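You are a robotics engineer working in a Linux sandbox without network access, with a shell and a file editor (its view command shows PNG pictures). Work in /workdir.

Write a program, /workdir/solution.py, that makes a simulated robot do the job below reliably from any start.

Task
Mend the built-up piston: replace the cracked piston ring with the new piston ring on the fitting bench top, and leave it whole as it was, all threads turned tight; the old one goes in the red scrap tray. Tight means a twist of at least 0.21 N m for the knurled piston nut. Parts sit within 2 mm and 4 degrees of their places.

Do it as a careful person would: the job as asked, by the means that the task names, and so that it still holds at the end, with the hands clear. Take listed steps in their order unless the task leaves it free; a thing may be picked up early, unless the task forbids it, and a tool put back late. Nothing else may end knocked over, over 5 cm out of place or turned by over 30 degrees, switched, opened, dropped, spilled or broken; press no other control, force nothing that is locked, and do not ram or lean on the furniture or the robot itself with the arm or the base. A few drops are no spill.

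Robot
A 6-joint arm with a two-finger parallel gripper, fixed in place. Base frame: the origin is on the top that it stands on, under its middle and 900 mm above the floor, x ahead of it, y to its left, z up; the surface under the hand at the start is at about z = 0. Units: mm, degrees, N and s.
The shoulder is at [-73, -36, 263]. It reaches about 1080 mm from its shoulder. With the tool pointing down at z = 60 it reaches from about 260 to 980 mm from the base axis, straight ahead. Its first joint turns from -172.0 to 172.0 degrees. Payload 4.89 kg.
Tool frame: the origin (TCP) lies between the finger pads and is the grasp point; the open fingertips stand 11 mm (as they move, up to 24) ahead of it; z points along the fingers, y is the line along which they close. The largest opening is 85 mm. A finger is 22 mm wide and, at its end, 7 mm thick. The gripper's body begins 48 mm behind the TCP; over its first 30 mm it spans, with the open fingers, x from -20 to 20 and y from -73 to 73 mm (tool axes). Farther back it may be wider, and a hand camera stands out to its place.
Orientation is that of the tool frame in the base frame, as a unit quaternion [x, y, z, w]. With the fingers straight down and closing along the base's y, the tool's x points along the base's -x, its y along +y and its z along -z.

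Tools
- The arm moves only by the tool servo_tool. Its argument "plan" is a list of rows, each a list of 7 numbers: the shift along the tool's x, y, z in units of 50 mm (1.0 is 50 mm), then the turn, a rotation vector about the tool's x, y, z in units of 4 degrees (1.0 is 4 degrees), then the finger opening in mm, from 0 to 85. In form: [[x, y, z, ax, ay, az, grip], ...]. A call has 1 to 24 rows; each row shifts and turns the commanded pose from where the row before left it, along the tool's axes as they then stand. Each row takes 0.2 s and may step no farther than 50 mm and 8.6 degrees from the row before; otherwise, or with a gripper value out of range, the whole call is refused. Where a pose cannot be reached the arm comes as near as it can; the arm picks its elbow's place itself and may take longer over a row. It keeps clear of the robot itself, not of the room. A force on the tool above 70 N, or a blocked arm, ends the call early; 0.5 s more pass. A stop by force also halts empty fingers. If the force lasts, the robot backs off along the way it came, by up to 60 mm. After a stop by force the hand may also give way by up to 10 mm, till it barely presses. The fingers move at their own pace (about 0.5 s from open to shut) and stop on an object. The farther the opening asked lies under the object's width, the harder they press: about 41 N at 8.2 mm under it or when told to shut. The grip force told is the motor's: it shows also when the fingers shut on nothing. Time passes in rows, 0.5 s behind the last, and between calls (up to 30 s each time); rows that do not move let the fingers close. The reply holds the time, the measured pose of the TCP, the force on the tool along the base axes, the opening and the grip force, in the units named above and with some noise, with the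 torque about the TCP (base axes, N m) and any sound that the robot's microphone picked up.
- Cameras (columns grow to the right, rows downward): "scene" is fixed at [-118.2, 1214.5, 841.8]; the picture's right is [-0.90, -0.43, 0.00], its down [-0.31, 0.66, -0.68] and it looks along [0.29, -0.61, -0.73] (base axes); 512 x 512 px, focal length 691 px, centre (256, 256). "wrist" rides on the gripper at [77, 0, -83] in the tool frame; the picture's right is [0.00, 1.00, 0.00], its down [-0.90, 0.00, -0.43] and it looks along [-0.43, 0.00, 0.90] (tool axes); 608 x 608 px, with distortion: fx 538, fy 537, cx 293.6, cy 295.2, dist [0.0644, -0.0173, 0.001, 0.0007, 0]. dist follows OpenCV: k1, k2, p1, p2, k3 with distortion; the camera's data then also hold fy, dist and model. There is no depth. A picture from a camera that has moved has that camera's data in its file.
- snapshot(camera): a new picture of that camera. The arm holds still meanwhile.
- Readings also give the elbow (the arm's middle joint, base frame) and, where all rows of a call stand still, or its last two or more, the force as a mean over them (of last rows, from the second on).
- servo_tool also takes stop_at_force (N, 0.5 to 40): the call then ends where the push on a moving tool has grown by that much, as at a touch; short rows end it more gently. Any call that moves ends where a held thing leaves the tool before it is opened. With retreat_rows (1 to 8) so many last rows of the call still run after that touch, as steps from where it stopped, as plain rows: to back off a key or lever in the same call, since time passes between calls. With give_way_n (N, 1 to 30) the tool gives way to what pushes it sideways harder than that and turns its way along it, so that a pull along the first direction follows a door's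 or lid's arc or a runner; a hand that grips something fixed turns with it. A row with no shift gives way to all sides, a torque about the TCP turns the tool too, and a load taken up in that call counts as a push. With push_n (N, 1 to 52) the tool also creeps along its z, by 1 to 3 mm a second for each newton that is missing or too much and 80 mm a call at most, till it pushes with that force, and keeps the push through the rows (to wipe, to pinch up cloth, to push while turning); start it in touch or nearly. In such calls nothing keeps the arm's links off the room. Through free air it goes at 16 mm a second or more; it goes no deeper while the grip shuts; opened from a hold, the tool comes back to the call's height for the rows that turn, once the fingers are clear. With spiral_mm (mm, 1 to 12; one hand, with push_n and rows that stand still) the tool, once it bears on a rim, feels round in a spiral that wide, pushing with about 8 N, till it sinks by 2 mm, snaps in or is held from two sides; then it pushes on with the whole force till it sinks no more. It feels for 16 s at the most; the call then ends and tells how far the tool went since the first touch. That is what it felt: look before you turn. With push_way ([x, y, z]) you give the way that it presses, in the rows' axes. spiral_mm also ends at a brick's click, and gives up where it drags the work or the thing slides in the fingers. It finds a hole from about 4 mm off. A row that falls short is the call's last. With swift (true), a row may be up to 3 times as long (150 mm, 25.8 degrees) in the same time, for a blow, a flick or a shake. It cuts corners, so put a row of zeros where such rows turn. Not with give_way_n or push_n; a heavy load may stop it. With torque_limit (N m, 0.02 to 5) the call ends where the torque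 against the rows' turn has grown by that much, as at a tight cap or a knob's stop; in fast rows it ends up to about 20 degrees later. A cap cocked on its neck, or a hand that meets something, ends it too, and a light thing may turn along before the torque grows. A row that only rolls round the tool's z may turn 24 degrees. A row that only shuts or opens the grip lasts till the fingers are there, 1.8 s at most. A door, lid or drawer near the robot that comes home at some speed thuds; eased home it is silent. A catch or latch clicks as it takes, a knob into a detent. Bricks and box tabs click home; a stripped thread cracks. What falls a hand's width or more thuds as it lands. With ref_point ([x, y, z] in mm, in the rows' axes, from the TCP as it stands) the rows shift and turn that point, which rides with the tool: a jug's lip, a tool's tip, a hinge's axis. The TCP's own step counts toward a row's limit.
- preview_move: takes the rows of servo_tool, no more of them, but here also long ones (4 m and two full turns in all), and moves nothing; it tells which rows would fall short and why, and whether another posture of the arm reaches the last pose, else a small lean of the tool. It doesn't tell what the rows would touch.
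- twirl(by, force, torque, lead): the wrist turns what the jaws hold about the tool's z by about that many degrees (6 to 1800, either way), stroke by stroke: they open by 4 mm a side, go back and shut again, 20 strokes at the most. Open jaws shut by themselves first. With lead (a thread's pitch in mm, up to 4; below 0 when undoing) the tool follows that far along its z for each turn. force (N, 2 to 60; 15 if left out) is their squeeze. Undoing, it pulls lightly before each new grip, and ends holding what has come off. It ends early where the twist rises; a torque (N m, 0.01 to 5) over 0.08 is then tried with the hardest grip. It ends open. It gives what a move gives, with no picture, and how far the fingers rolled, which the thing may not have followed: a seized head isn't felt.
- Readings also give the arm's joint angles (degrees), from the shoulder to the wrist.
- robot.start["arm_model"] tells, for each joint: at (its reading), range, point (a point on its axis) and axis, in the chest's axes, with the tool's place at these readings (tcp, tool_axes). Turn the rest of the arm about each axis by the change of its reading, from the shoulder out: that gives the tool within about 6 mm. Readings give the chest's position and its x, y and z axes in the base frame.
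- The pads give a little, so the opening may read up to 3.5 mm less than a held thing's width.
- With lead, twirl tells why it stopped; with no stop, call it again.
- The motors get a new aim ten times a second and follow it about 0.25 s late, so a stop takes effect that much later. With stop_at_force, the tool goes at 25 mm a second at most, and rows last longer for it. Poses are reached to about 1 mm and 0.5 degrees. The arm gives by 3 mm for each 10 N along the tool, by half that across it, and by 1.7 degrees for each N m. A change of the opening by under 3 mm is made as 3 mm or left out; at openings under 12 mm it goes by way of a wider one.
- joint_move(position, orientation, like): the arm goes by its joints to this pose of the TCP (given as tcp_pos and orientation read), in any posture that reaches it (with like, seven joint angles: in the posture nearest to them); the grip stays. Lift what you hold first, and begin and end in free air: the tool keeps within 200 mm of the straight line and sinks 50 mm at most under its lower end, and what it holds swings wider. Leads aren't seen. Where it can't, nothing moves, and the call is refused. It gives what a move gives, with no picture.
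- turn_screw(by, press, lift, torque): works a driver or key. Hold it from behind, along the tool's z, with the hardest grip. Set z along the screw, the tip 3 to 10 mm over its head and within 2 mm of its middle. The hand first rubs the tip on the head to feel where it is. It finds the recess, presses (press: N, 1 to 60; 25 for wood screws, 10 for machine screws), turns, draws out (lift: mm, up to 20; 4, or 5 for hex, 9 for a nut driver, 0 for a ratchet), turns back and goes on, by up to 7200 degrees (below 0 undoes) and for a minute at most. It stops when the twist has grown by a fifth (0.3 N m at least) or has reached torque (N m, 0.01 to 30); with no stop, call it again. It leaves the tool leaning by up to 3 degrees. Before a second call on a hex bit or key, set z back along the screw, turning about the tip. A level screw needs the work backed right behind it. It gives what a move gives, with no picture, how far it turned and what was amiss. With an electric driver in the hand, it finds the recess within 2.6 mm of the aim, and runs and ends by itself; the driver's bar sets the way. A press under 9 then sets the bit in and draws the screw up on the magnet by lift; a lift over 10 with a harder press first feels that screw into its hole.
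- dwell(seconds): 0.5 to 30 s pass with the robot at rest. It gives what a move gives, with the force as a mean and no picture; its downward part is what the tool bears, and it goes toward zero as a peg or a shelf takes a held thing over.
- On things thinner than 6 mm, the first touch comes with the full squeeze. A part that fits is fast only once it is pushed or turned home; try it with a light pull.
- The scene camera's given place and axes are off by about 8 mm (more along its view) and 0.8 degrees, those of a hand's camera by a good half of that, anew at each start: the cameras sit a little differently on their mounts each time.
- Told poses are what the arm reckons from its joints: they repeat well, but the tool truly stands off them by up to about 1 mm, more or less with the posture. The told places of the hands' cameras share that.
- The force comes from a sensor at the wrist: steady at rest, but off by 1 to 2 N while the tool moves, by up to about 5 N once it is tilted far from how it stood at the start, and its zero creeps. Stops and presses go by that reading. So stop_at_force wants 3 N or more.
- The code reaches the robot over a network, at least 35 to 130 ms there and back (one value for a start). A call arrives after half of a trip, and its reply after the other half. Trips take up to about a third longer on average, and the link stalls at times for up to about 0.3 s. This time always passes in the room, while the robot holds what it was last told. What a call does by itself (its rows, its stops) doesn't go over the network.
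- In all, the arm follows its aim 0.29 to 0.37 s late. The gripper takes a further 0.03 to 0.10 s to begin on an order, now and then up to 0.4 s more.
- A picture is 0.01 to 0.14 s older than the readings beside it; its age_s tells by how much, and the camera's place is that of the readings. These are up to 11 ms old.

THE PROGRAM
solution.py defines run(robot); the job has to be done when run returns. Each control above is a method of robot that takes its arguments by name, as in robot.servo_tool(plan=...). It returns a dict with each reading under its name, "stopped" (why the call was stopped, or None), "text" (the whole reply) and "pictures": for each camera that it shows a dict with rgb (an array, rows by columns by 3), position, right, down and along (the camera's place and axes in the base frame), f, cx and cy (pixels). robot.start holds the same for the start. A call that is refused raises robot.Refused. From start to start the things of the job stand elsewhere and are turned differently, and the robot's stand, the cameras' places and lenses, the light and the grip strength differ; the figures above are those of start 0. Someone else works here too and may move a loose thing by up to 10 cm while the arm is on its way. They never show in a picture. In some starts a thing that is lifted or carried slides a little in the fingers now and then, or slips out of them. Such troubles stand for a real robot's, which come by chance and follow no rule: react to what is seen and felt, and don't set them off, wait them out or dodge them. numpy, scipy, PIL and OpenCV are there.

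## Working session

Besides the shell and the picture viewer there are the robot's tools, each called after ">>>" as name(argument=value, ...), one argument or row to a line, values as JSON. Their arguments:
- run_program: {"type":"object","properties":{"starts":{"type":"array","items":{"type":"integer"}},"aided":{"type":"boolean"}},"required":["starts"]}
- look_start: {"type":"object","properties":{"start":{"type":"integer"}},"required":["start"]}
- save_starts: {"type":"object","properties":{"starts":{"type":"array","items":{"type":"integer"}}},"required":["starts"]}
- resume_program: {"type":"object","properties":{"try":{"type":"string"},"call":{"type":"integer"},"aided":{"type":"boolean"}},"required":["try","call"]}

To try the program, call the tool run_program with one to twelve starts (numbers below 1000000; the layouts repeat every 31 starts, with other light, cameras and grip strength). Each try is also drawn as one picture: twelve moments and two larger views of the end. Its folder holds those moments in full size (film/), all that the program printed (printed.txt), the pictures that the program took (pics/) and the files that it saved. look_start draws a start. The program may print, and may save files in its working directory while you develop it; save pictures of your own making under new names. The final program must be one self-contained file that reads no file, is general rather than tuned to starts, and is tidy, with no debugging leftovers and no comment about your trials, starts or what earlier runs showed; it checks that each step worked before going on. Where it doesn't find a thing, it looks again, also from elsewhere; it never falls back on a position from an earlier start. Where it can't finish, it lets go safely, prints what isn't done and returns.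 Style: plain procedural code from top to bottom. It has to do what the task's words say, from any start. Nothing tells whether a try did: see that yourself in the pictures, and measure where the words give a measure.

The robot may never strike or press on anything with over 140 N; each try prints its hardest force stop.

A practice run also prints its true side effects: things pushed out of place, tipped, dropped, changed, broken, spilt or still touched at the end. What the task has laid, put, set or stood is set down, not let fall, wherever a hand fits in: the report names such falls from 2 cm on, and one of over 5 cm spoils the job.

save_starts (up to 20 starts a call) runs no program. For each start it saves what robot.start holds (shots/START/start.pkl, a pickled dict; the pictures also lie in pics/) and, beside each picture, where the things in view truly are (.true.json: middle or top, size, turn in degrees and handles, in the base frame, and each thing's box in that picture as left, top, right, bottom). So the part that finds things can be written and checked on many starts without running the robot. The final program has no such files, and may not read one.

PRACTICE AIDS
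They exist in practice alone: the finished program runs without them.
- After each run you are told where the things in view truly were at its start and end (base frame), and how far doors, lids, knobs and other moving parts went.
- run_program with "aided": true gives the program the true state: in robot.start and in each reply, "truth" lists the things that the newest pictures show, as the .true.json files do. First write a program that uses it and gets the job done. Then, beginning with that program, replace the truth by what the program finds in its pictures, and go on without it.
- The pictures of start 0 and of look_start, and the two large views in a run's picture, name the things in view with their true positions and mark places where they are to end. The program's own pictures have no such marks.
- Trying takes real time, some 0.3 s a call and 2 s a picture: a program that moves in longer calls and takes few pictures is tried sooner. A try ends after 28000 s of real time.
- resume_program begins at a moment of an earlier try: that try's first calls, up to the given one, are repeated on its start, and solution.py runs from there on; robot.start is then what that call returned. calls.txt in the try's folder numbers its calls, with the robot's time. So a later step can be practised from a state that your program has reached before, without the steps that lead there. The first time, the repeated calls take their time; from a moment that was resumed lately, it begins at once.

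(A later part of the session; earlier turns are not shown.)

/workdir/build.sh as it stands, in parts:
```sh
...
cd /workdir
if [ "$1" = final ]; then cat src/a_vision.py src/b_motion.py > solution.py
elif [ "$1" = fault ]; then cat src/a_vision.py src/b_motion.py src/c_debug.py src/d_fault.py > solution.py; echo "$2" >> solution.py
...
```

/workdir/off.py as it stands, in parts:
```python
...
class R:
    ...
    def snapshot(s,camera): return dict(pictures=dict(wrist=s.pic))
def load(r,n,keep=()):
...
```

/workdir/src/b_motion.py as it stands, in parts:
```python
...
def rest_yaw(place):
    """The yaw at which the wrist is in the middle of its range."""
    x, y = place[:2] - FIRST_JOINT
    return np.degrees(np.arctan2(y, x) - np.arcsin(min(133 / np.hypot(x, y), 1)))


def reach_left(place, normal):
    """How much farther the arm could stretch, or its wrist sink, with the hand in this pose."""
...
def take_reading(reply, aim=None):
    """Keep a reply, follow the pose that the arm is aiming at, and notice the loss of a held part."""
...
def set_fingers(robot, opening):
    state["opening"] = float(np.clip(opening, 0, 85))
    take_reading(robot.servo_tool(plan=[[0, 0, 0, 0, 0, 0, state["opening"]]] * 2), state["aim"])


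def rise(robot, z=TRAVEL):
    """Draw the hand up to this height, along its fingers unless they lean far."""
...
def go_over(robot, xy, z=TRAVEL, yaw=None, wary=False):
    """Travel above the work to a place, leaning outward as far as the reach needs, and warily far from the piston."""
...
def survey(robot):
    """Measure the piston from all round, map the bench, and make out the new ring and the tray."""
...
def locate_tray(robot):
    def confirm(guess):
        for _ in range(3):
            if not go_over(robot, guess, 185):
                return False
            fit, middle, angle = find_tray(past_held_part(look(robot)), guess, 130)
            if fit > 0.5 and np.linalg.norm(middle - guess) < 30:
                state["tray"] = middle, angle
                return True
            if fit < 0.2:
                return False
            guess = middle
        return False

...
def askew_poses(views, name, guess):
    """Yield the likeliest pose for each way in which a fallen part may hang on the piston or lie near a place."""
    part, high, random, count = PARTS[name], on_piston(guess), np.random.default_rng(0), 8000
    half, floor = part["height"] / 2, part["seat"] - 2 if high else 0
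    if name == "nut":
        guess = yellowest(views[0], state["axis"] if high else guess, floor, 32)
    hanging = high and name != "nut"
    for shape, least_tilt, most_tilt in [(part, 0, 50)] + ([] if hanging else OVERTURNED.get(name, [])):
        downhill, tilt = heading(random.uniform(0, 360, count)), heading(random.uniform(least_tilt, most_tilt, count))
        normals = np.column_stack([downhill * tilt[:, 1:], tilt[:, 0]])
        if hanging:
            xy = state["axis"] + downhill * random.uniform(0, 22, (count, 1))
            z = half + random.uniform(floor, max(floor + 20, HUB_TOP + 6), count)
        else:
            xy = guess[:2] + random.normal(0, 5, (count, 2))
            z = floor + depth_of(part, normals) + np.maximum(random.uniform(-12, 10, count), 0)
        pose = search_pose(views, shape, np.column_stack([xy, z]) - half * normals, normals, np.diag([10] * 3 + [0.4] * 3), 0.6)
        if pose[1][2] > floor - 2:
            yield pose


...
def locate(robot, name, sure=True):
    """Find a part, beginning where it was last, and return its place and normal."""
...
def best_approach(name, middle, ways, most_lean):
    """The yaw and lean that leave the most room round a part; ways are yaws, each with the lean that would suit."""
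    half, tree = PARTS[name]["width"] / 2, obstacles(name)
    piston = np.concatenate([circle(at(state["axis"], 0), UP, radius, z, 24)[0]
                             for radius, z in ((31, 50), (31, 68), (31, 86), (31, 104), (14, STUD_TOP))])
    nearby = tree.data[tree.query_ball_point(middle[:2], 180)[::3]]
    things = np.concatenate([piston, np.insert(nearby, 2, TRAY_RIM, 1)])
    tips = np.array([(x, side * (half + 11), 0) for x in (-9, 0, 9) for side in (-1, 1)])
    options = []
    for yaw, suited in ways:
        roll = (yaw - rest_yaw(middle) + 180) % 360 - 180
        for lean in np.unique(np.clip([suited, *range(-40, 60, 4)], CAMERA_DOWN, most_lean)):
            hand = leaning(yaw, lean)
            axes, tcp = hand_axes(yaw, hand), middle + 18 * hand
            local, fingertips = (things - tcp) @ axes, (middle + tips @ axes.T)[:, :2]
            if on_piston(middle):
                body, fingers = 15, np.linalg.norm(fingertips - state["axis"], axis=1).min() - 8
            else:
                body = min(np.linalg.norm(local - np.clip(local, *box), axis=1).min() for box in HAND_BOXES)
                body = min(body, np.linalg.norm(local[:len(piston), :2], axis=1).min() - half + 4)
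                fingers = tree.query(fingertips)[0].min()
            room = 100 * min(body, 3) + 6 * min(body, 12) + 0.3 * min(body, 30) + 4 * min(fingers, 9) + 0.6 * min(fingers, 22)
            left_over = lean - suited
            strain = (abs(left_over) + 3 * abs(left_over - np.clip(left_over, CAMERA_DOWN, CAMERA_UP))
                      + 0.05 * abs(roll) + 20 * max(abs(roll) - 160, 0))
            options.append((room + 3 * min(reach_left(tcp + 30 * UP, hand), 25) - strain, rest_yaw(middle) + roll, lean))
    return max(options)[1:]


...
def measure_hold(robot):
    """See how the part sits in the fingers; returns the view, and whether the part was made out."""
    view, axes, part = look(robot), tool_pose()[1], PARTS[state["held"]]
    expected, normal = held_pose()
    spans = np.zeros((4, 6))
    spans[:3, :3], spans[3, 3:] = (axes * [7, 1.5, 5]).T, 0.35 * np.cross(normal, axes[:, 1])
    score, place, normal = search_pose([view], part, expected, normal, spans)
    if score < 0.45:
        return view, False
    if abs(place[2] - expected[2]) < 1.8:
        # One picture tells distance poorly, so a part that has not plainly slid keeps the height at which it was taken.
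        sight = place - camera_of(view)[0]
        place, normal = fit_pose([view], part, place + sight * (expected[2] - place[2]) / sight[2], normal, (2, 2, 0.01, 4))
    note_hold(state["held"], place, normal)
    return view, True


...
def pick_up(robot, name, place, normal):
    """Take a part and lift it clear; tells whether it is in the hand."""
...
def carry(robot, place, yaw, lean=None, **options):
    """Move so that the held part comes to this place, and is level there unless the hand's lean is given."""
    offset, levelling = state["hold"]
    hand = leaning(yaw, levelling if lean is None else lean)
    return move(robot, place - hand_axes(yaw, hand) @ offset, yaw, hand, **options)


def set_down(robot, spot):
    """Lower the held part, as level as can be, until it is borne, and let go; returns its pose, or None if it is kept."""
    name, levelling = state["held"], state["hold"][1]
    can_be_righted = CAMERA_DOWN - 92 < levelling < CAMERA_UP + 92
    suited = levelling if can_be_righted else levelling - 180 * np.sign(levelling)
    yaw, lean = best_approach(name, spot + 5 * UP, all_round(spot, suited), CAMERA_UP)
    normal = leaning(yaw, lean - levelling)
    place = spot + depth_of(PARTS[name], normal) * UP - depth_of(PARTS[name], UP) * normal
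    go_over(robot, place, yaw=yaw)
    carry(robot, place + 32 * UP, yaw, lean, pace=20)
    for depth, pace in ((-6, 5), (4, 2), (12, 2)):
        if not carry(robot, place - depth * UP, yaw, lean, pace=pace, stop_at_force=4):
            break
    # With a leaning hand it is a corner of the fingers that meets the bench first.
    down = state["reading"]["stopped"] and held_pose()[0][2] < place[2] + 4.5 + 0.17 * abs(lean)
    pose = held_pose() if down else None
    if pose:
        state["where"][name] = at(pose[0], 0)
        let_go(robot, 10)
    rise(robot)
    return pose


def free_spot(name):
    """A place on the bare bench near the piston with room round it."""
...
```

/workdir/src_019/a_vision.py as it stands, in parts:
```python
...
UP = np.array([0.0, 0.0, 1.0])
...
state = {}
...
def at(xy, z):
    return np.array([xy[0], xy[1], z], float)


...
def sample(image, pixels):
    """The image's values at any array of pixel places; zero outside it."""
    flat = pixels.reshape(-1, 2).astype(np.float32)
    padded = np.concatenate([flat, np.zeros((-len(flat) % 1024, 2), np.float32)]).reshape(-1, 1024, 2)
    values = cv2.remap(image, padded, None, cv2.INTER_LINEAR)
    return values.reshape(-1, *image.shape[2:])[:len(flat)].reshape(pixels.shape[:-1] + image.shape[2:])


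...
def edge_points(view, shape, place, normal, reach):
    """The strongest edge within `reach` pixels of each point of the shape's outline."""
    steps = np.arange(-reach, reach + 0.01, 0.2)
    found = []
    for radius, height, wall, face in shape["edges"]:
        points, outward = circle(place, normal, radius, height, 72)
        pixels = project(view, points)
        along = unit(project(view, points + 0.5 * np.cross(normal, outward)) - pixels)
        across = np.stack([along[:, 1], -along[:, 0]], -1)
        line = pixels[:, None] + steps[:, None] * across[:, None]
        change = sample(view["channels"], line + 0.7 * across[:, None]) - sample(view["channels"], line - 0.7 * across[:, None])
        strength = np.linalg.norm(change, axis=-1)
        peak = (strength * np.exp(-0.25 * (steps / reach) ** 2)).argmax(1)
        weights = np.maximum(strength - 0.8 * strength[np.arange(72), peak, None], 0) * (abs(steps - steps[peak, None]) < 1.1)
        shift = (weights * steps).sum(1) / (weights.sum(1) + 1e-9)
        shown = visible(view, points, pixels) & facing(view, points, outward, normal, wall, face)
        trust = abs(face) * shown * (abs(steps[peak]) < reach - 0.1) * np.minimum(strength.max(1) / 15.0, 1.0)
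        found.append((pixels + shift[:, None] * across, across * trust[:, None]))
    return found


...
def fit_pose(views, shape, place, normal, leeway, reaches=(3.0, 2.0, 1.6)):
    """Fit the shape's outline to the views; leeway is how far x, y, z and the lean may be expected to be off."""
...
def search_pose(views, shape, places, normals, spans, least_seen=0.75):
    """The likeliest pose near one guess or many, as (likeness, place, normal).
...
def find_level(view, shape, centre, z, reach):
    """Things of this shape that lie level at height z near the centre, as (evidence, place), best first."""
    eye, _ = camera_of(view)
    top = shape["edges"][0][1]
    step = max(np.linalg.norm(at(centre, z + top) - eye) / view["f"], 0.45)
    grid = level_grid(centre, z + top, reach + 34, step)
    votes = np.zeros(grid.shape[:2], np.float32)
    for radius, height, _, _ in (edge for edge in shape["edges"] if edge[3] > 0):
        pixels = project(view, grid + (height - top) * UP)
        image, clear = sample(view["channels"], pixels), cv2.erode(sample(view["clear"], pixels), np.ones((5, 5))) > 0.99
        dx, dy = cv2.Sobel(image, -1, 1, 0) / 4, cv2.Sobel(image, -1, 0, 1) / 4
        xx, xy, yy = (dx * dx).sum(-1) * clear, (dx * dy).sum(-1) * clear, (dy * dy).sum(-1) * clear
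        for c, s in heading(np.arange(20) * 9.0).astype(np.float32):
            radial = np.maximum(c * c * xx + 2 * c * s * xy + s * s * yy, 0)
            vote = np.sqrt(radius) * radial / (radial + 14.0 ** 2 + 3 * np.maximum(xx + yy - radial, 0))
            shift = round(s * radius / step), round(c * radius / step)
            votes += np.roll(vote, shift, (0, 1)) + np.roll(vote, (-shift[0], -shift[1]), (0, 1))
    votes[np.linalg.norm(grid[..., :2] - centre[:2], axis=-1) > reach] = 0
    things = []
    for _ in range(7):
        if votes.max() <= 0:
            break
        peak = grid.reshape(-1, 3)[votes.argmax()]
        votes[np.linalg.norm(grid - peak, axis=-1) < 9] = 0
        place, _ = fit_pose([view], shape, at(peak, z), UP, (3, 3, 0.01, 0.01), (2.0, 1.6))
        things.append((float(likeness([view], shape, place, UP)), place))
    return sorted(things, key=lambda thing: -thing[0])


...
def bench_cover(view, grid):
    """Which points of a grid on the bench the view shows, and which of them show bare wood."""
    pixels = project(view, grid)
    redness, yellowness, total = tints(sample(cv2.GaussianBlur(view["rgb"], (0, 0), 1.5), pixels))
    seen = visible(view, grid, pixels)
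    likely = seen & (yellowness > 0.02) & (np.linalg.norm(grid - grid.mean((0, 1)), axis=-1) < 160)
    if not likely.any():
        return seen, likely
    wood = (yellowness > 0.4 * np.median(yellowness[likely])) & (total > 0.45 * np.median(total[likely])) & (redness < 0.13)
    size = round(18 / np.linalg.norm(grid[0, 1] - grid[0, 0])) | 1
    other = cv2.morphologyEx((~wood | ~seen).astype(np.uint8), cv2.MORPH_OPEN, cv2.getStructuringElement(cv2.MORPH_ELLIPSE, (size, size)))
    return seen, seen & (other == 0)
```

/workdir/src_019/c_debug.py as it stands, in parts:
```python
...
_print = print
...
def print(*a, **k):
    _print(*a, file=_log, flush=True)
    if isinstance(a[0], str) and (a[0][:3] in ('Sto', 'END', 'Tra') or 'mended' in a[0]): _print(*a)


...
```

```bash
cd /workdir && python3 - <<'EOF'
def sub(p,pairs):
    s=open(p).read()
    for a,b in pairs:
        assert s.count(a)==1,a
        s=s.replace(a,b)
    open(p,'w').write(s)
sub('src/a_vision.py',[
('''        change = sample(view["channels"], line + 0.7 * across[:, None]) - sample(view["channels"], line - 0.7 * across[:, None])
        strength = np.linalg.norm(change, axis=-1)
''','''        inner, outer = (sample(view["channels"], line + side * across[:, None]) for side in (-0.7, 0.7))
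        strength = np.linalg.norm(outer - inner, axis=-1)
'''),
('''        weights = np.maximum(strength - 0.8 * strength[np.arange(72), peak, None], 0) * (abs(steps - steps[peak, None]) < 1.1)
''','''        near_peak = abs(steps - steps[peak, None]) < 1.1
        weights = near_peak * np.maximum(strength - 0.8 * strength[np.arange(72), peak, None], 0)
'''),
('''        image, clear = sample(view["channels"], pixels), cv2.erode(sample(view["clear"], pixels), np.ones((5, 5))) > 0.99
''','''        image = sample(view["channels"], pixels)
        clear = cv2.erode(sample(view["clear"], pixels), np.ones((5, 5))) > 0.99
'''),
('''    wood = (yellowness > 0.4 * np.median(yellowness[likely])) & (total > 0.45 * np.median(total[likely])) & (redness < 0.13)
''','''    wood = (yellowness > 0.4 * np.median(yellowness[likely])) & (total > 0.45 * np.median(total[likely]))
    wood &= seen & (redness < 0.13)
'''),
('''    other = cv2.morphologyEx((~wood | ~seen).astype(np.uint8), cv2.MORPH_OPEN, cv2.getStructuringElement(cv2.MORPH_ELLIPSE, (size, size)))
    return seen, seen & (other == 0)
''','''    disc = cv2.getStructuringElement(cv2.MORPH_ELLIPSE, (size, size))
    return seen, seen & (cv2.morphologyEx((~wood).astype(np.uint8), cv2.MORPH_OPEN, disc) == 0)
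'''),
])
sub('src/b_motion.py',[
('''        pose = search_pose(views, shape, np.column_stack([xy, z]) - half * normals, normals, np.diag([10] * 3 + [0.4] * 3), 0.6)
''','''        places = np.column_stack([xy, z]) - half * normals
        pose = search_pose(views, shape, places, normals, np.diag([10] * 3 + [0.4] * 3), 0.6)
'''),
('''            room = 100 * min(body, 3) + 6 * min(body, 12) + 0.3 * min(body, 30) + 4 * min(fingers, 9) + 0.6 * min(fingers, 22)
''','''            room = (100 * min(body, 3) + 6 * min(body, 12) + 0.3 * min(body, 30)
                    + 4 * min(fingers, 9) + 0.6 * min(fingers, 22) + 3 * min(reach_left(tcp + 30 * UP, hand), 25))
'''),
('''            options.append((room + 3 * min(reach_left(tcp + 30 * UP, hand), 25) - strain, rest_yaw(middle) + roll, lean))
''','''            options.append((room - strain, rest_yaw(middle) + roll, lean))
'''),
('''        place, normal = fit_pose([view], part, place + sight * (expected[2] - place[2]) / sight[2], normal, (2, 2, 0.01, 4))
''','''        place = place + sight * (expected[2] - place[2]) / sight[2]
        place, normal = fit_pose([view], part, place, normal, (2, 2, 0.01, 4))
'''),
('''    """Lower the held part, as level as can be, until it is borne, and let go; returns its pose, or None if it is kept."""
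''','''    """Lower the held part, as level as can be, until it is borne, and let go; returns its pose, or None if kept."""
'''),
('''    for _ in range(3):
        if take_reading(robot.servo_tool(plan=[[0, 0, 0, 0, 0, 2.5, state["opening"]]] * 10, push_n=4, torque_limit=0.2)):
''','''    plan = [[0, 0, 0, 0, 0, 2.5, state["opening"]]] * 10
    for _ in range(3):
        if take_reading(robot.servo_tool(plan=plan, push_n=4, torque_limit=0.2)):
'''),
])
EOF
./build.sh final; awk 'length>120{print FILENAME": "FNR": "length}' solution.py; mkdir -p src_020 && cp src/* solution.py src_020/; md5sum solution.py
```

```text
1181 solution.py
8faa2735ba967ffac72a5acf2144b948  solution.py
```

>>> run_program(
  starts=[20,21,22,23,24,25,26,27,28,29,30],
)

```text
start 20: the program ran to its end; ended at 819 s after 291 calls; force stops 0; side effects: none; picture: runs/020_start20/film.png
truly, at the start (base frame, mm): piston ring middle [394.0, 118.0, 4.0], turned 122.0 degrees; bronze spacer ring middle [574.0, 303.0, 82.0], turned 45.0 degrees; piston ring middle [574.0, 303.0, 91.0], turned 45.0 degrees; piston follower middle [574.0, 303.0, 99.0], turned 45.0 degrees; knurled piston nut middle [574.0, 303.0, 110.0], turned 45.0 degrees; cracked piston ring middle [574.0, 303.0, 74.0], turned 45.0 degrees; scrap tray top [783.0, 426.0, 4.0], turned 71.0 degrees
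truly, at the end (base frame, mm): piston ring middle [574.0, 302.0, 74.0], turned 141.0 degrees; bronze spacer ring middle [574.0, 303.0, 82.0], turned 43.0 degrees; piston ring middle [574.0, 303.0, 90.0], turned 42.0 degrees; piston follower middle [574.0, 303.0, 99.0], turned 41.0 degrees; knurled piston nut middle [574.0, 303.0, 110.0], turned 23.0 degrees; cracked piston ring middle [783.0, 427.0, 8.0], turned 41.0 degrees; scrap tray top [783.0, 426.0, 4.0], turned 71.0 degrees; red scrap tray middle [783.0, 426.0, 13.0], turned 71.0 degrees; ink pad middle [355.0, 479.0, 8.0], turned 45.0 degrees; rubber stamp middle [447.0, 571.0, 39.0], turned 45.0 degrees; second fitting bench drawer middle [639.0, 384.0, -122.0], slid to 0.0 (shut 0.0, open 445.0); job card middle [235.0, 359.0, 0.0], turned 51.0 degrees
truly, parts that move: second fitting bench drawer slides from 0 (shut) to 445 (open) mm: 0 at the start, 0 to 0 on the way, 0 at the end; left fitting bench drawer slides from 0 (shut) to 445 (open) mm: 0 at the start, 0 to 0 on the way, 0 at the end
The piston is mended; its nut bore a twist of 0.33 N m.

start 21: the program ran to its end; ended at 506 s after 136 calls; force stops 0; side effects: ring cracked on the floor; ring cracked was dropped, not set down; picture: runs/020_start21/film.png
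truly, at the start (base frame, mm): piston ring middle [149.0, 513.0, 4.0], turned 174.0 degrees; bronze spacer ring middle [144.0, 670.0, 82.0], turned 90.0 degrees; piston ring middle [144.0, 670.0, 90.0], turned 90.0 degrees; piston follower middle [144.0, 670.0, 99.0], turned 90.0 degrees; knurled piston nut middle [144.0, 670.0, 110.0], turned 90.0 degrees; cracked piston ring middle [144.0, 670.0, 74.0], turned 90.0 degrees
truly, at the end (base frame, mm): piston ring middle [149.0, 513.0, 4.0], turned 174.0 degrees; bronze spacer ring middle [78.0, 827.0, 5.0], turned 98.0 degrees; piston ring middle [259.0, 592.0, 4.0], turned 76.0 degrees; piston follower middle [24.0, 736.0, 5.0], turned 98.0 degrees; knurled piston nut middle [24.0, 603.0, 7.0], turned 101.0 degrees; red scrap tray middle [234.0, 836.0, 13.0], turned 56.0 degrees; ink pad middle [-136.0, 640.0, 8.0], turned 90.0 degrees; rubber stamp middle [-136.0, 770.0, 39.0], turned 90.0 degrees; second fitting bench drawer middle [132.0, 773.0, -122.0], slid to 0.0 (shut 0.0, open 445.0); job card middle [-136.0, 470.0, 0.0], turned 96.0 degrees
truly, parts that move: second fitting bench drawer slides from 0 (shut) to 445 (open) mm: 0 at the start, 0 to 0 on the way, 0 at the end; left fitting bench drawer slides from 0 (shut) to 445 (open) mm: 0 at the start, 0 to 0 on the way, 0 at the end
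The cracked ring slipped out of the fingers; looking for it.
Stopped: the cracked ring was not found. Not done: scrap the cracked ring; fit the new ring; fit the spacer; fit the sound ring; fit the follower; fit and tighten the nut.

start 22: the program ran to its end; ended at 853 s after 293 calls; force stops 0; side effects: none; picture: runs/020_start22/film.png
truly, at the start (base frame, mm): piston ring middle [470.0, -59.0, 4.0], turned -123.0 degrees; bronze spacer ring middle [620.0, -144.0, 82.0], turned 0.0 degrees; piston ring middle [620.0, -144.0, 90.0], turned 0.0 degrees; piston follower middle [620.0, -144.0, 99.0], turned 0.0 degrees; knurled piston nut middle [620.0, -144.0, 110.0], turned 0.0 degrees; cracked piston ring middle [620.0, -144.0, 74.0], turned 0.0 degrees; scrap tray top [858.0, -51.0, 4.0], turned 34.0 degrees
truly, at the end (base frame, mm): piston ring middle [620.0, -144.0, 73.0], turned -126.0 degrees; bronze spacer ring middle [621.0, -144.0, 82.0], turned -3.0 degrees; piston ring middle [620.0, -144.0, 90.0], turned -4.0 degrees; piston follower middle [620.0, -144.0, 99.0], turned -4.0 degrees; knurled piston nut middle [620.0, -144.0, 110.0], turned -15.0 degrees; cracked piston ring middle [858.0, -50.0, 8.0], turned 7.0 degrees; scrap tray top [858.0, -51.0, 4.0], turned 34.0 degrees; red scrap tray middle [858.0, -51.0, 13.0], turned 34.0 degrees; ink pad middle [590.0, 136.0, 8.0], turned 0.0 degrees; rubber stamp middle [720.0, 136.0, 39.0], turned 0.0 degrees; second fitting bench drawer middle [723.0, -132.0, -122.0], slid to 0.0 (shut 0.0, open 445.0); job card middle [420.0, 136.0, 0.0], turned 6.0 degrees
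truly, parts that move: second fitting bench drawer slides from 0 (shut) to 445 (open) mm: 0 at the start, 0 to 0 on the way, 0 at the end; left fitting bench drawer slides from 0 (shut) to 445 (open) mm: 0 at the start, 0 to 0 on the way, 0 at the end
The piston is mended; its nut bore a twist of 0.33 N m.

start 23: the program ran to its end; ended at 841 s after 300 calls; force stops 0; side effects: none; picture: runs/020_start23/film.png
truly, at the start (base frame, mm): piston ring middle [10.0, 523.0, 4.0], turned 50.0 degrees; bronze spacer ring middle [94.0, 670.0, 82.0], turned 90.0 degrees; piston ring middle [94.0, 670.0, 90.0], turned 90.0 degrees; piston follower middle [94.0, 670.0, 99.0], turned 90.0 degrees; knurled piston nut middle [94.0, 670.0, 110.0], turned 90.0 degrees; cracked piston ring middle [94.0, 670.0, 74.0], turned 90.0 degrees; scrap tray top [20.0, 839.0, 4.0], turned 77.0 degrees
truly, at the end (base frame, mm): piston ring middle [94.0, 669.0, 73.0], turned 43.0 degrees; bronze spacer ring middle [95.0, 670.0, 82.0], turned 88.0 degrees; piston ring middle [95.0, 670.0, 90.0], turned 80.0 degrees; piston follower middle [94.0, 670.0, 99.0], turned 83.0 degrees; knurled piston nut middle [94.0, 670.0, 110.0], turned 51.0 degrees; cracked piston ring middle [21.0, 837.0, 8.0], turned 145.0 degrees; scrap tray top [20.0, 839.0, 4.0], turned 77.0 degrees; red scrap tray middle [20.0, 839.0, 13.0], turned 77.0 degrees; ink pad middle [-186.0, 640.0, 8.0], turned 90.0 degrees; rubber stamp middle [-186.0, 770.0, 39.0], turned 90.0 degrees; job card middle [-186.0, 470.0, 0.0], turned 96.0 degrees
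The sound ring slipped out of the fingers; looking for it.
The piston is mended; its nut bore a twist of 0.33 N m.

start 24: the program ran to its end; ended at 859 s after 314 calls; force stops 0; side effects: none; picture: runs/020_start24/film.png
truly, at the start (base frame, mm): piston ring middle [540.0, -60.0, 4.0], turned -67.0 degrees; bronze spacer ring middle [620.0, -144.0, 82.0], turned 0.0 degrees; piston ring middle [620.0, -144.0, 90.0], turned 0.0 degrees; piston follower middle [620.0, -144.0, 99.0], turned 0.0 degrees; knurled piston nut middle [620.0, -144.0, 110.0], turned 0.0 degrees; cracked piston ring middle [620.0, -144.0, 74.0], turned 0.0 degrees; scrap tray top [810.0, -48.0, 4.0], turned 0.0 degrees; ear defenders middle [440.0, 296.0, 418.0], turned -180.0 degrees; pipe wrench middle [720.0, 303.0, 341.0], turned -71.0 degrees; ink pad middle [590.0, 136.0, 8.0], turned 0.0 degrees; rubber stamp middle [720.0, 136.0, 39.0], turned 0.0 degrees; job card middle [420.0, 136.0, 0.0], turned 6.0 degrees; bench lamp plug middle [880.0, 338.0, 120.0], turned 0.0 degrees
truly, at the end (base frame, mm): piston ring middle [620.0, -144.0, 73.0], turned -73.0 degrees; bronze spacer ring middle [620.0, -144.0, 82.0], turned -3.0 degrees; piston ring middle [620.0, -144.0, 90.0], turned 17.0 degrees; piston follower middle [620.0, -144.0, 99.0], turned -4.0 degrees; knurled piston nut middle [620.0, -144.0, 110.0], turned -21.0 degrees; cracked piston ring middle [811.0, -48.0, 8.0], turned -25.0 degrees; scrap tray top [810.0, -48.0, 4.0], turned 0.0 degrees; red scrap tray middle [810.0, -48.0, 13.0], turned 0.0 degrees; ink pad middle [590.0, 136.0, 8.0], turned 0.0 degrees; rubber stamp middle [720.0, 136.0, 39.0], turned 0.0 degrees; job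 card middle [420.0, 136.0, 0.0], turned 6.0 degrees
The piston is mended; its nut bore a twist of 0.33 N m.

start 25: the program ran to its end; ended at 901 s after 298 calls; force stops 0; side effects: none; picture: runs/020_start25/film.png
truly, at the start (base frame, mm): piston ring middle [621.0, -252.0, 4.0], turned -142.0 degrees; bronze spacer ring middle [620.0, -144.0, 82.0], turned 0.0 degrees; piston ring middle [620.0, -144.0, 90.0], turned 0.0 degrees; piston follower middle [620.0, -144.0, 99.0], turned 0.0 degrees; knurled piston nut middle [620.0, -144.0, 110.0], turned 0.0 degrees; cracked piston ring middle [620.0, -144.0, 74.0], turned 0.0 degrees; scrap tray top [824.0, -36.0, 4.0], turned 26.0 degrees; ink pad middle [590.0, 136.0, 8.0], turned 0.0 degrees
truly, at the end (base frame, mm): piston ring middle [620.0, -144.0, 73.0], turned 100.0 degrees; bronze spacer ring middle [620.0, -144.0, 82.0], turned -2.0 degrees; piston ring middle [620.0, -144.0, 90.0], turned 1.0 degrees; piston follower middle [620.0, -144.0, 99.0], turned 2.0 degrees; knurled piston nut middle [620.0, -144.0, 110.0], turned -18.0 degrees; cracked piston ring middle [824.0, -35.0, 8.0], turned -1.0 degrees; red scrap tray middle [824.0, -36.0, 13.0], turned 26.0 degrees; ink pad middle [590.0, 136.0, 8.0], turned 0.0 degrees; rubber stamp middle [720.0, 136.0, 39.0], turned 0.0 degrees; second fitting bench drawer middle [723.0, -132.0, -122.0], slid to 0.0 (shut 0.0, open 445.0); job card middle [420.0, 136.0, 0.0], turned 6.0 degrees
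truly, parts that move: second fitting bench drawer slides from 0 (shut) to 445 (open) mm: 0 at the start, 0 to 0 on the way, 0 at the end; left fitting bench drawer slides from 0 (shut) to 445 (open) mm: 0 at the start, 0 to 0 on the way, 0 at the end
The follower slipped out of the fingers; looking for it.
The cracked ring slipped out of the fingers; looking for it.
The piston is mended; its nut bore a twist of 0.33 N m.

start 26: the program ran to its end; ended at 843 s after 280 calls; force stops 0; side effects: none; picture: runs/020_start26/film.png
truly, at the start (base frame, mm): piston ring middle [73.0, 556.0, 4.0], turned 65.0 degrees; bronze spacer ring middle [94.0, 670.0, 82.0], turned 90.0 degrees; piston ring middle [94.0, 670.0, 90.0], turned 90.0 degrees; piston follower middle [94.0, 670.0, 99.0], turned 90.0 degrees; knurled piston nut middle [94.0, 670.0, 110.0], turned 90.0 degrees; cracked piston ring middle [94.0, 670.0, 74.0], turned 90.0 degrees; scrap tray top [147.0, 838.0, 4.0], turned 83.0 degrees; ear defenders middle [-346.0, 490.0, 418.0], turned -90.0 degrees; flat screwdriver middle [-358.0, 211.0, 404.0], turned 142.0 degrees; pipe wrench middle [-353.0, 770.0, 341.0], turned 19.0 degrees; job card middle [-186.0, 470.0, 0.0], turned 96.0 degrees; steel parts dish middle [-226.0, 300.0, 21.0], turned 90.0 degrees; ink pad middle [-186.0, 640.0, 8.0], turned 90.0 degrees
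truly, at the end (base frame, mm): piston ring middle [94.0, 669.0, 73.0], turned 65.0 degrees; bronze spacer ring middle [95.0, 670.0, 82.0], turned 88.0 degrees; piston ring middle [94.0, 670.0, 90.0], turned 86.0 degrees; piston follower middle [94.0, 670.0, 99.0], turned 85.0 degrees; knurled piston nut middle [94.0, 670.0, 110.0], turned 65.0 degrees; cracked piston ring middle [145.0, 839.0, 8.0], turned 41.0 degrees; scrap tray top [147.0, 838.0, 4.0], turned 83.0 degrees; red scrap tray middle [147.0, 838.0, 13.0], turned 83.0 degrees; ink pad middle [-186.0, 640.0, 8.0], turned 90.0 degrees; rubber stamp middle [-186.0, 770.0, 39.0], turned 90.0 degrees; job card middle [-186.0, 470.0, 0.0], turned 96.0 degrees
The piston is mended; its nut bore a twist of 0.33 N m.

start 27: the program ran to its end; ended at 855 s after 305 calls; force stops 0; side effects: none; picture: runs/020_start27/film.png
truly, at the start (base frame, mm): piston ring middle [269.0, 584.0, 3.0], turned -78.0 degrees; bronze spacer ring middle [144.0, 570.0, 82.0], turned 90.0 degrees; piston ring middle [144.0, 570.0, 90.0], turned 90.0 degrees; piston follower middle [144.0, 570.0, 99.0], turned 90.0 degrees; knurled piston nut middle [144.0, 570.0, 110.0], turned 90.0 degrees; cracked piston ring middle [144.0, 570.0, 73.0], turned 90.0 degrees; scrap tray top [77.0, 701.0, 4.0], turned 101.0 degrees; ear defenders middle [-296.0, 390.0, 418.0], turned -90.0 degrees; ink pad middle [-136.0, 540.0, 8.0], turned 90.0 degrees; job card middle [-136.0, 370.0, 0.0], turned 96.0 degrees; flat screwdriver middle [-308.0, 111.0, 404.0], turned 142.0 degrees; rubber stamp middle [-136.0, 670.0, 39.0], turned 90.0 degrees
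truly, at the end (base frame, mm): piston ring middle [144.0, 569.0, 73.0], turned -78.0 degrees; bronze spacer ring middle [144.0, 569.0, 82.0], turned 82.0 degrees; piston ring middle [143.0, 570.0, 90.0], turned 86.0 degrees; piston follower middle [144.0, 570.0, 99.0], turned 77.0 degrees; knurled piston nut middle [144.0, 570.0, 110.0], turned 68.0 degrees; cracked piston ring middle [75.0, 701.0, 7.0], turned 67.0 degrees; scrap tray top [77.0, 701.0, 4.0], turned 101.0 degrees; red scrap tray middle [77.0, 701.0, 13.0], turned 101.0 degrees; ink pad middle [-136.0, 540.0, 8.0], turned 90.0 degrees; rubber stamp middle [-136.0, 670.0, 39.0], turned 90.0 degrees; job card middle [-136.0, 370.0, 0.0], turned 96.0 degrees
truly, parts that move: left fitting bench drawer slides from 0 (shut) to 445 (open) mm: 0 at the start, 0 to 0 on the way, 0 at the end
The sound ring slipped out of the fingers; looking for it.
The piston is mended; its nut bore a twist of 0.32 N m.

start 28: the program ran to its end; ended at 949 s after 332 calls; force stops 0; side effects: none; picture: runs/020_start28/film.png
truly, at the start (base frame, mm): piston ring middle [229.0, -416.0, 4.0], turned 110.0 degrees; bronze spacer ring middle [337.0, -469.0, 82.0], turned -45.0 degrees; piston ring middle [337.0, -469.0, 90.0], turned -45.0 degrees; piston follower middle [337.0, -469.0, 99.0], turned -45.0 degrees; knurled piston nut middle [337.0, -469.0, 110.0], turned -45.0 degrees; cracked piston ring middle [337.0, -469.0, 74.0], turned -45.0 degrees; scrap tray top [492.0, -454.0, 4.0], turned -52.0 degrees; ear defenders middle [521.0, -31.0, 418.0], turned 135.0 degrees; pipe wrench middle [724.0, -224.0, 341.0], turned -116.0 degrees; ink pad middle [513.0, -250.0, 8.0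], turned -45.0 degrees; job card middle [393.0, -130.0, 0.0], turned -39.0 degrees; rubber stamp middle [605.0, -342.0, 39.0], turned -45.0 degrees; red scrap tray middle [492.0, -454.0, 13.0], turned -52.0 degrees
truly, at the end (base frame, mm): piston ring middle [337.0, -470.0, 73.0], turned 88.0 degrees; bronze spacer ring middle [337.0, -469.0, 82.0], turned -46.0 degrees; piston ring middle [336.0, -469.0, 90.0], turned 103.0 degrees; piston follower middle [336.0, -469.0, 99.0], turned -48.0 degrees; knurled piston nut middle [337.0, -469.0, 110.0], turned -62.0 degrees; cracked piston ring middle [492.0, -455.0, 8.0], turned -77.0 degrees; scrap tray top [492.0, -454.0, 4.0], turned -52.0 degrees; red scrap tray middle [492.0, -454.0, 13.0], turned -52.0 degrees; ink pad middle [513.0, -250.0, 8.0], turned -45.0 degrees; rubber stamp middle [605.0, -342.0, 39.0], turned -45.0 degrees; second fitting bench drawer middle [418.0, -534.0, -122.0], slid to 0.0 (shut 0.0, open 445.0); job card middle [393.0, -130.0, 0.0], turned -39.0 degrees
truly, parts that move: second fitting bench drawer slides from 0 (shut) to 445 (open) mm: 0 at the start, 0 to 0 on the way, 0 at the end
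The sound ring slipped out of the fingers; looking for it.
The piston is mended; its nut bore a twist of 0.32 N m.

start 29: the program ran to its end; ended at 873 s after 304 calls; force stops 0; side effects: none; picture: runs/020_start29/film.png
truly, at the start (base frame, mm): piston ring middle [541.0, -241.0, 4.0], turned -60.0 degrees; bronze spacer ring middle [620.0, -144.0, 82.0], turned 0.0 degrees; piston ring middle [620.0, -144.0, 90.0], turned 0.0 degrees; piston follower middle [620.0, -144.0, 99.0], turned 0.0 degrees; knurled piston nut middle [620.0, -144.0, 110.0], turned 0.0 degrees; cracked piston ring middle [620.0, -144.0, 74.0], turned 0.0 degrees; scrap tray top [801.0, -62.0, 4.0], turned 21.0 degrees; red scrap tray middle [801.0, -62.0, 13.0], turned 21.0 degrees; ink pad middle [590.0, 136.0, 8.0], turned 0.0 degrees; rubber stamp middle [720.0, 136.0, 39.0], turned 0.0 degrees; ear defenders middle [440.0, 296.0, 418.0], turned -180.0 degrees
truly, at the end (base frame, mm): piston ring middle [619.0, -144.0, 73.0], turned -87.0 degrees; bronze spacer ring middle [620.0, -144.0, 82.0], turned 1.0 degrees; piston ring middle [619.0, -144.0, 90.0], turned -2.0 degrees; piston follower middle [621.0, -144.0, 99.0], turned -4.0 degrees; knurled piston nut middle [620.0, -144.0, 110.0], turned -16.0 degrees; cracked piston ring middle [802.0, -62.0, 8.0], turned -11.0 degrees; scrap tray top [801.0, -62.0, 4.0], turned 21.0 degrees; red scrap tray middle [801.0, -62.0, 13.0], turned 21.0 degrees; ink pad middle [590.0, 136.0, 8.0], turned 0.0 degrees; rubber stamp middle [720.0, 136.0, 39.0], turned 0.0 degrees; job card middle [420.0, 136.0, 0.0], turned 6.0 degrees
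The piston is mended; its nut bore a twist of 0.34 N m.

start 30: the program ran to its end; ended at 847 s after 295 calls; force stops 0; side effects: none; picture: runs/020_start30/film.png
truly, at the start (base frame, mm): piston ring middle [160.0, 548.0, 4.0], turned -125.0 degrees; bronze spacer ring middle [144.0, 670.0, 82.0], turned 90.0 degrees; piston ring middle [144.0, 670.0, 90.0], turned 90.0 degrees; piston follower middle [144.0, 670.0, 99.0], turned 90.0 degrees; knurled piston nut middle [144.0, 670.0, 110.0], turned 90.0 degrees; cracked piston ring middle [144.0, 670.0, 74.0], turned 90.0 degrees; scrap tray top [87.0, 856.0, 4.0], turned 79.0 degrees; job card middle [-136.0, 470.0, 0.0], turned 96.0 degrees
truly, at the end (base frame, mm): piston ring middle [144.0, 670.0, 73.0], turned -121.0 degrees; bronze spacer ring middle [144.0, 669.0, 82.0], turned 87.0 degrees; piston ring middle [144.0, 670.0, 90.0], turned 85.0 degrees; piston follower middle [144.0, 670.0, 99.0], turned 84.0 degrees; knurled piston nut middle [144.0, 670.0, 110.0], turned 66.0 degrees; cracked piston ring middle [85.0, 855.0, 8.0], turned 154.0 degrees; scrap tray top [87.0, 856.0, 4.0], turned 79.0 degrees; red scrap tray middle [87.0, 856.0, 13.0], turned 79.0 degrees; ink pad middle [-136.0, 640.0, 8.0], turned 90.0 degrees; rubber stamp middle [-136.0, 770.0, 39.0], turned 90.0 degrees; second fitting bench drawer middle [132.0, 773.0, -122.0], slid to 0.0 (shut 0.0, open 445.0); job card middle [-136.0, 470.0, 0.0], turned 96.0 degrees
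truly, parts that move: second fitting bench drawer slides from 0 (shut) to 445 (open) mm: 0 at the start, 0 to 0 on the way, 0 at the end; left fitting bench drawer slides from 0 (shut) to 445 (open) mm: 0 at the start, 0 to 0 on the way, 0 at the end
The piston is mended; its nut bore a twist of 0.32 N m.
```

```bash
cd /workdir; sed -n 100,122p runs/020_start21/calls.txt | cut -c1-160; ls runs/020_start21/pics | grep png | tr '\n' ' ' | cut -c1-700; echo; cat runs/020_start21/printed.txt | head; for f in runs/01[1-3]_start*/log.txt runs/01[79]_start*/log.txt; do grep -h -B3 "slipped" $f | grep -v DROP | grep "left the tool\|slipped" | sed 's/  */ /g; s/\[ /[/g' | sed 's/.*servo_tool//; s/F \[.*STOP/STOP/; s/: the held.*comm//; s/out of the.*//' | paste - - | cut -c1-150; done
```

```text
100 431.7 s servo_tool
101 433.6 s servo_tool
102 433.7 s snapshot
103 438.9 s servo_tool
104 441.1 s servo_tool
105 443.0 s servo_tool
106 445.0 s servo_tool
107 446.3 s servo_tool
108 448.4 s servo_tool
109 449.3 s servo_tool
110 449.4 s snapshot
111 452.9 s servo_tool
112 453.0 s snapshot
113 456.2 s servo_tool
114 459.3 s servo_tool
115 460.4 s servo_tool
116 461.7 s servo_tool
117 465.0 s servo_tool
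118 466.9 s servo_tool
119 467.0 s snapshot
120 467.3 s snapshot
121 470.5 s servo_tool
122 471.8 s servo_tool
000_scene.png 000_wrist.png 004_wrist.png 007_wrist.png 010_wrist.png 013_wrist.png 017_wrist.png 020_wrist.png 023_wrist.png 026_wrist.png 029_wrist.png 032_wrist.png 036_wrist.png 039_wrist.png 041_wrist.png 046_wrist.png 051_wrist.png 056_wrist.png 061_wrist.png 067_wrist.png 076_wrist.png 078_wrist.png 086_wrist.png 095_wrist.png 097_wrist.png 104_wrist.png 113_wrist.png 115_wrist.png 123_wrist.png 131_wrist.png 134_wrist.png 141_wrist.png 142_wrist.png 146_wrist.png 149_wrist.png 151_wrist.png 153_wrist.png 156_wrist.png 159_wrist.png 

The cracked ring slipped out of the fingers; looking for it.
Stopped: the cracked ring was not found. Not done: scrap the cracked ring; fit the new ring; fit the spacer; fit the sound ring; fit the follower; fit and tighten the nut.
 {'stop_at_force': 18} t 376.8 [93.5, 720.8, 125.0] part [93.54 720.88 102.13] STOP6 	The spacer slipped 
 {'stop_at_force': 18} t 513.2 [93.1, 531.4, 32.0] part [93.08 531.62 10.4 ] STOP3 	The follower slipped 
 {} t 450.7 [477.2, 443.3, 114.9] part [477.31 443.47 92. ] STOP5 	The spacer slipped 
The nut slipped 	
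The nut slipped 	The follower slipped 
The nut slipped 	
The nut slipped 	The follower slipped 
The sound ring slipped 	
The nut slipped 	The follower slipped 
The sound ring slipped 	The spacer slipped 
The cracked ring slipped 	The new ring slipped 
The nut slipped 	The follower slipped 
The sound ring slipped 	The spacer slipped 
The cracked ring slipped 	The new ring slipped 
The nut slipped 	The follower slipped 
The sound ring slipped 	The spacer slipped 
The cracked ring slipped 	
The nut slipped 	The follower slipped 
The sound ring slipped 	
 {} t 572.4 [93.5, 531.4, 109.7] part [93.58 531.52 88.2 ] STOP5 	The follower slipped 
 {'stop_at_force': 18} t 400.5 [96.0, 669.0, 127.0] part [96.11 669.44 104.33] STOP6 	The spacer slipped 
 {} t 430.0 [22.9, 531.3, 155.5] part [23.03 531.21 133.46] STOP5 	The spacer slipped 
 {'stop_at_force': 18} t 353.4 [93.6, 720.8, 142.4] part [93.7 720.65 120.68] STOP6 	The follower slipped 
 {} t 482.1 [-2.4, 892.5, 184.8] part [-2.34 893.32 163.67] STOP6 ['heard: thud']	The cracked ring slipped 
 {} t 599.6 [580.1, -245.2, 124.2] part [579.88 -245. 97.8 ] STOP5 	The nut slipped 
```

View /workdir/runs/020_start21/film.png

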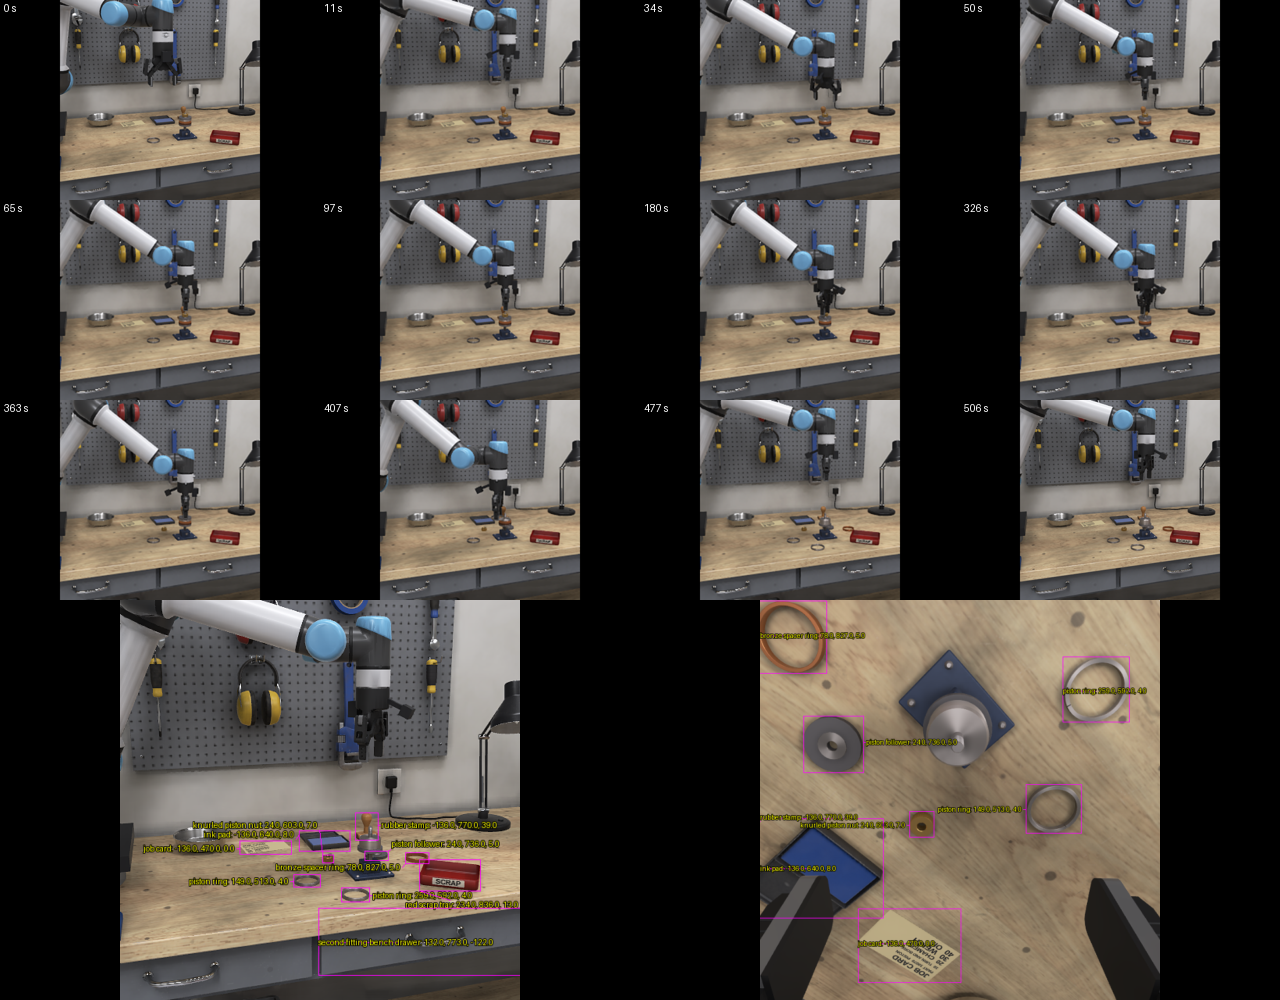

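```bash
cd /workdir && grep -n snapshot runs/020_start21/calls.txt | tail -12 | tr '\n' ';'; echo; python3 - <<'EOF'
import json,cv2,numpy as np
d='/workdir/runs/020_start21/pics/'
ims=[]
for n in (123,131,134,141,142,146):
    j=json.load(open(d+f'{n}_wrist.json')); print(n,np.round(j['position']))
    im=cv2.resize(cv2.imread(d+f'{n}_wrist.png'),(400,400)); cv2.putText(im,str(n),(3,18),0,.7,(0,255,255),2); ims.append(im)
cv2.imwrite('/workdir/v/a.png',np.vstack([np.hstack(ims[:3]),np.hstack(ims[3:])]))
EOF
```

```text
95:95 420.3 s snapshot;102:102 433.7 s snapshot;110:110 449.4 s snapshot;112:112 453.0 s snapshot;119:119 467.0 s snapshot;120:120 467.3 s snapshot;124:124 473.2 s snapshot;126:126 477.3 s snapshot;128:128 482.3 s snapshot;130:130 487.2 s snapshot;133:133 497.2 s snapshot;135:135 502.6 s snapshot;
123 [ 62. 748. 238.]
131 [ 62. 749. 239.]
134 [118. 595. 254.]
141 [205. 764. 268.]
142 [205. 764. 268.]
146 [186. 716. 344.]
```

View /workdir/v/a.png

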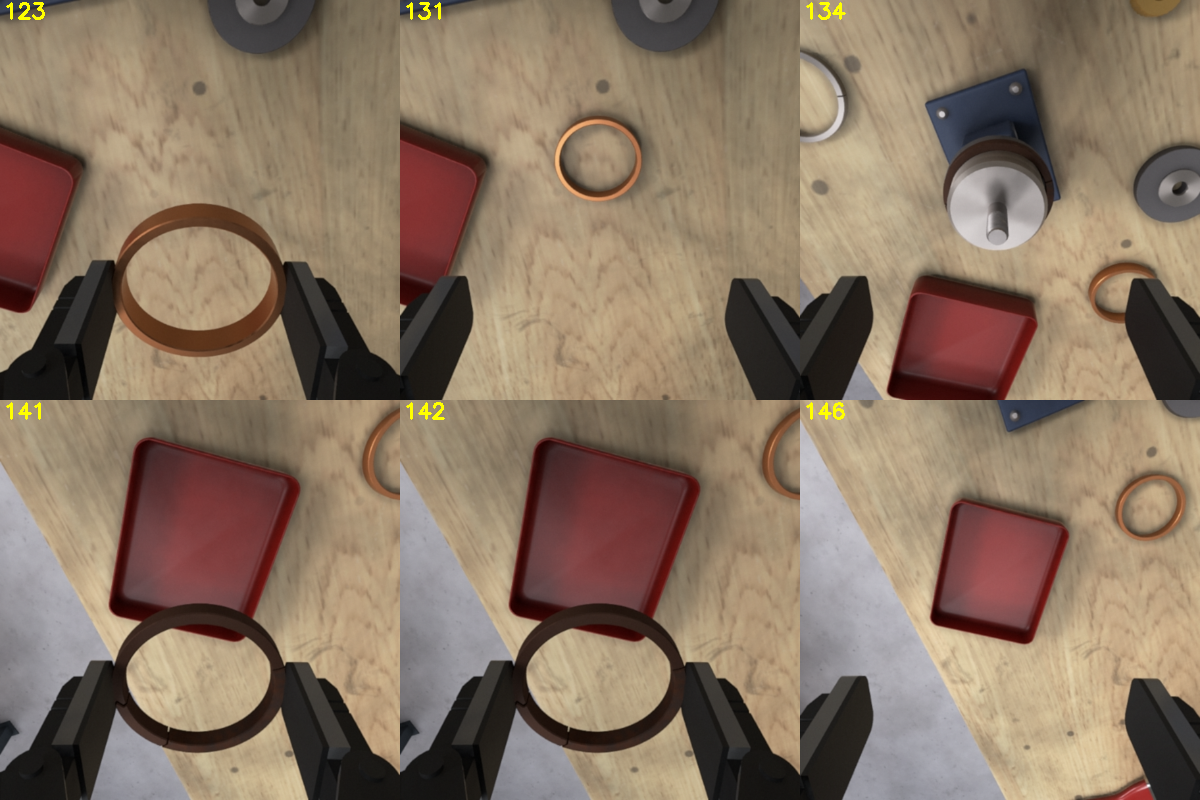

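```bash
cd /workdir && cat > src/e_drop.py <<'EOF'


def _exp(robot):
    state.clear()
    state.update(mount=np.zeros(6), grey=(0.01, 0.005), held=None, opening=85.0)
    take_reading(robot.start)
    survey(robot)
    rng = np.random.default_rng(int(robot.start['pictures']['scene']['rgb'].astype(int).sum()))
    for where, h in [('tray', 45), ('bench', 45), ('tray', 80), ('bench', 80), ('bench', 133), ('tray', 110), ('bench', 133), ('tray', 133), ('tray', 133), ('tray', 164), ('tray', 164)]:
        for k in range(4):
            try:
                if pick_up(robot, 'new ring', *locate(robot, 'new ring', k == 0)): break
            except Slipped: pass
            state['opening'] = 85.0
        xy = state['tray'][0] + rng.uniform(-5, 5, 2) if where == 'tray' else free_spot('new ring')[:2]
        go_over(robot, xy)
        carry(robot, at(xy, h), state['aim'][3], rng.uniform(-2, 2))
        state['held'] = None
        set_fingers(robot, 66)
        robot.dwell(seconds=2.0)
        t = robot.robot.snapshot(camera='scene')
        c = [(np.array(x['centre']), x['tilt']) for x in t['truth'] if x['name'] == 'piston ring' and x['centre'][2] < 60]
        _print('DROP', where, h, [(int(np.linalg.norm(p[:2] - xy)), tilt) for p, tilt in c], end='; ')
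        state['where']['new ring'] = at(c[0][0] if c else xy, 0)
        rise(robot); state['opening'] = 85.0
_run = _exp
EOF
cat src/a_vision.py src/b_motion.py src/c_debug.py src/e_drop.py > solution.py
```

```text
(no output)
```

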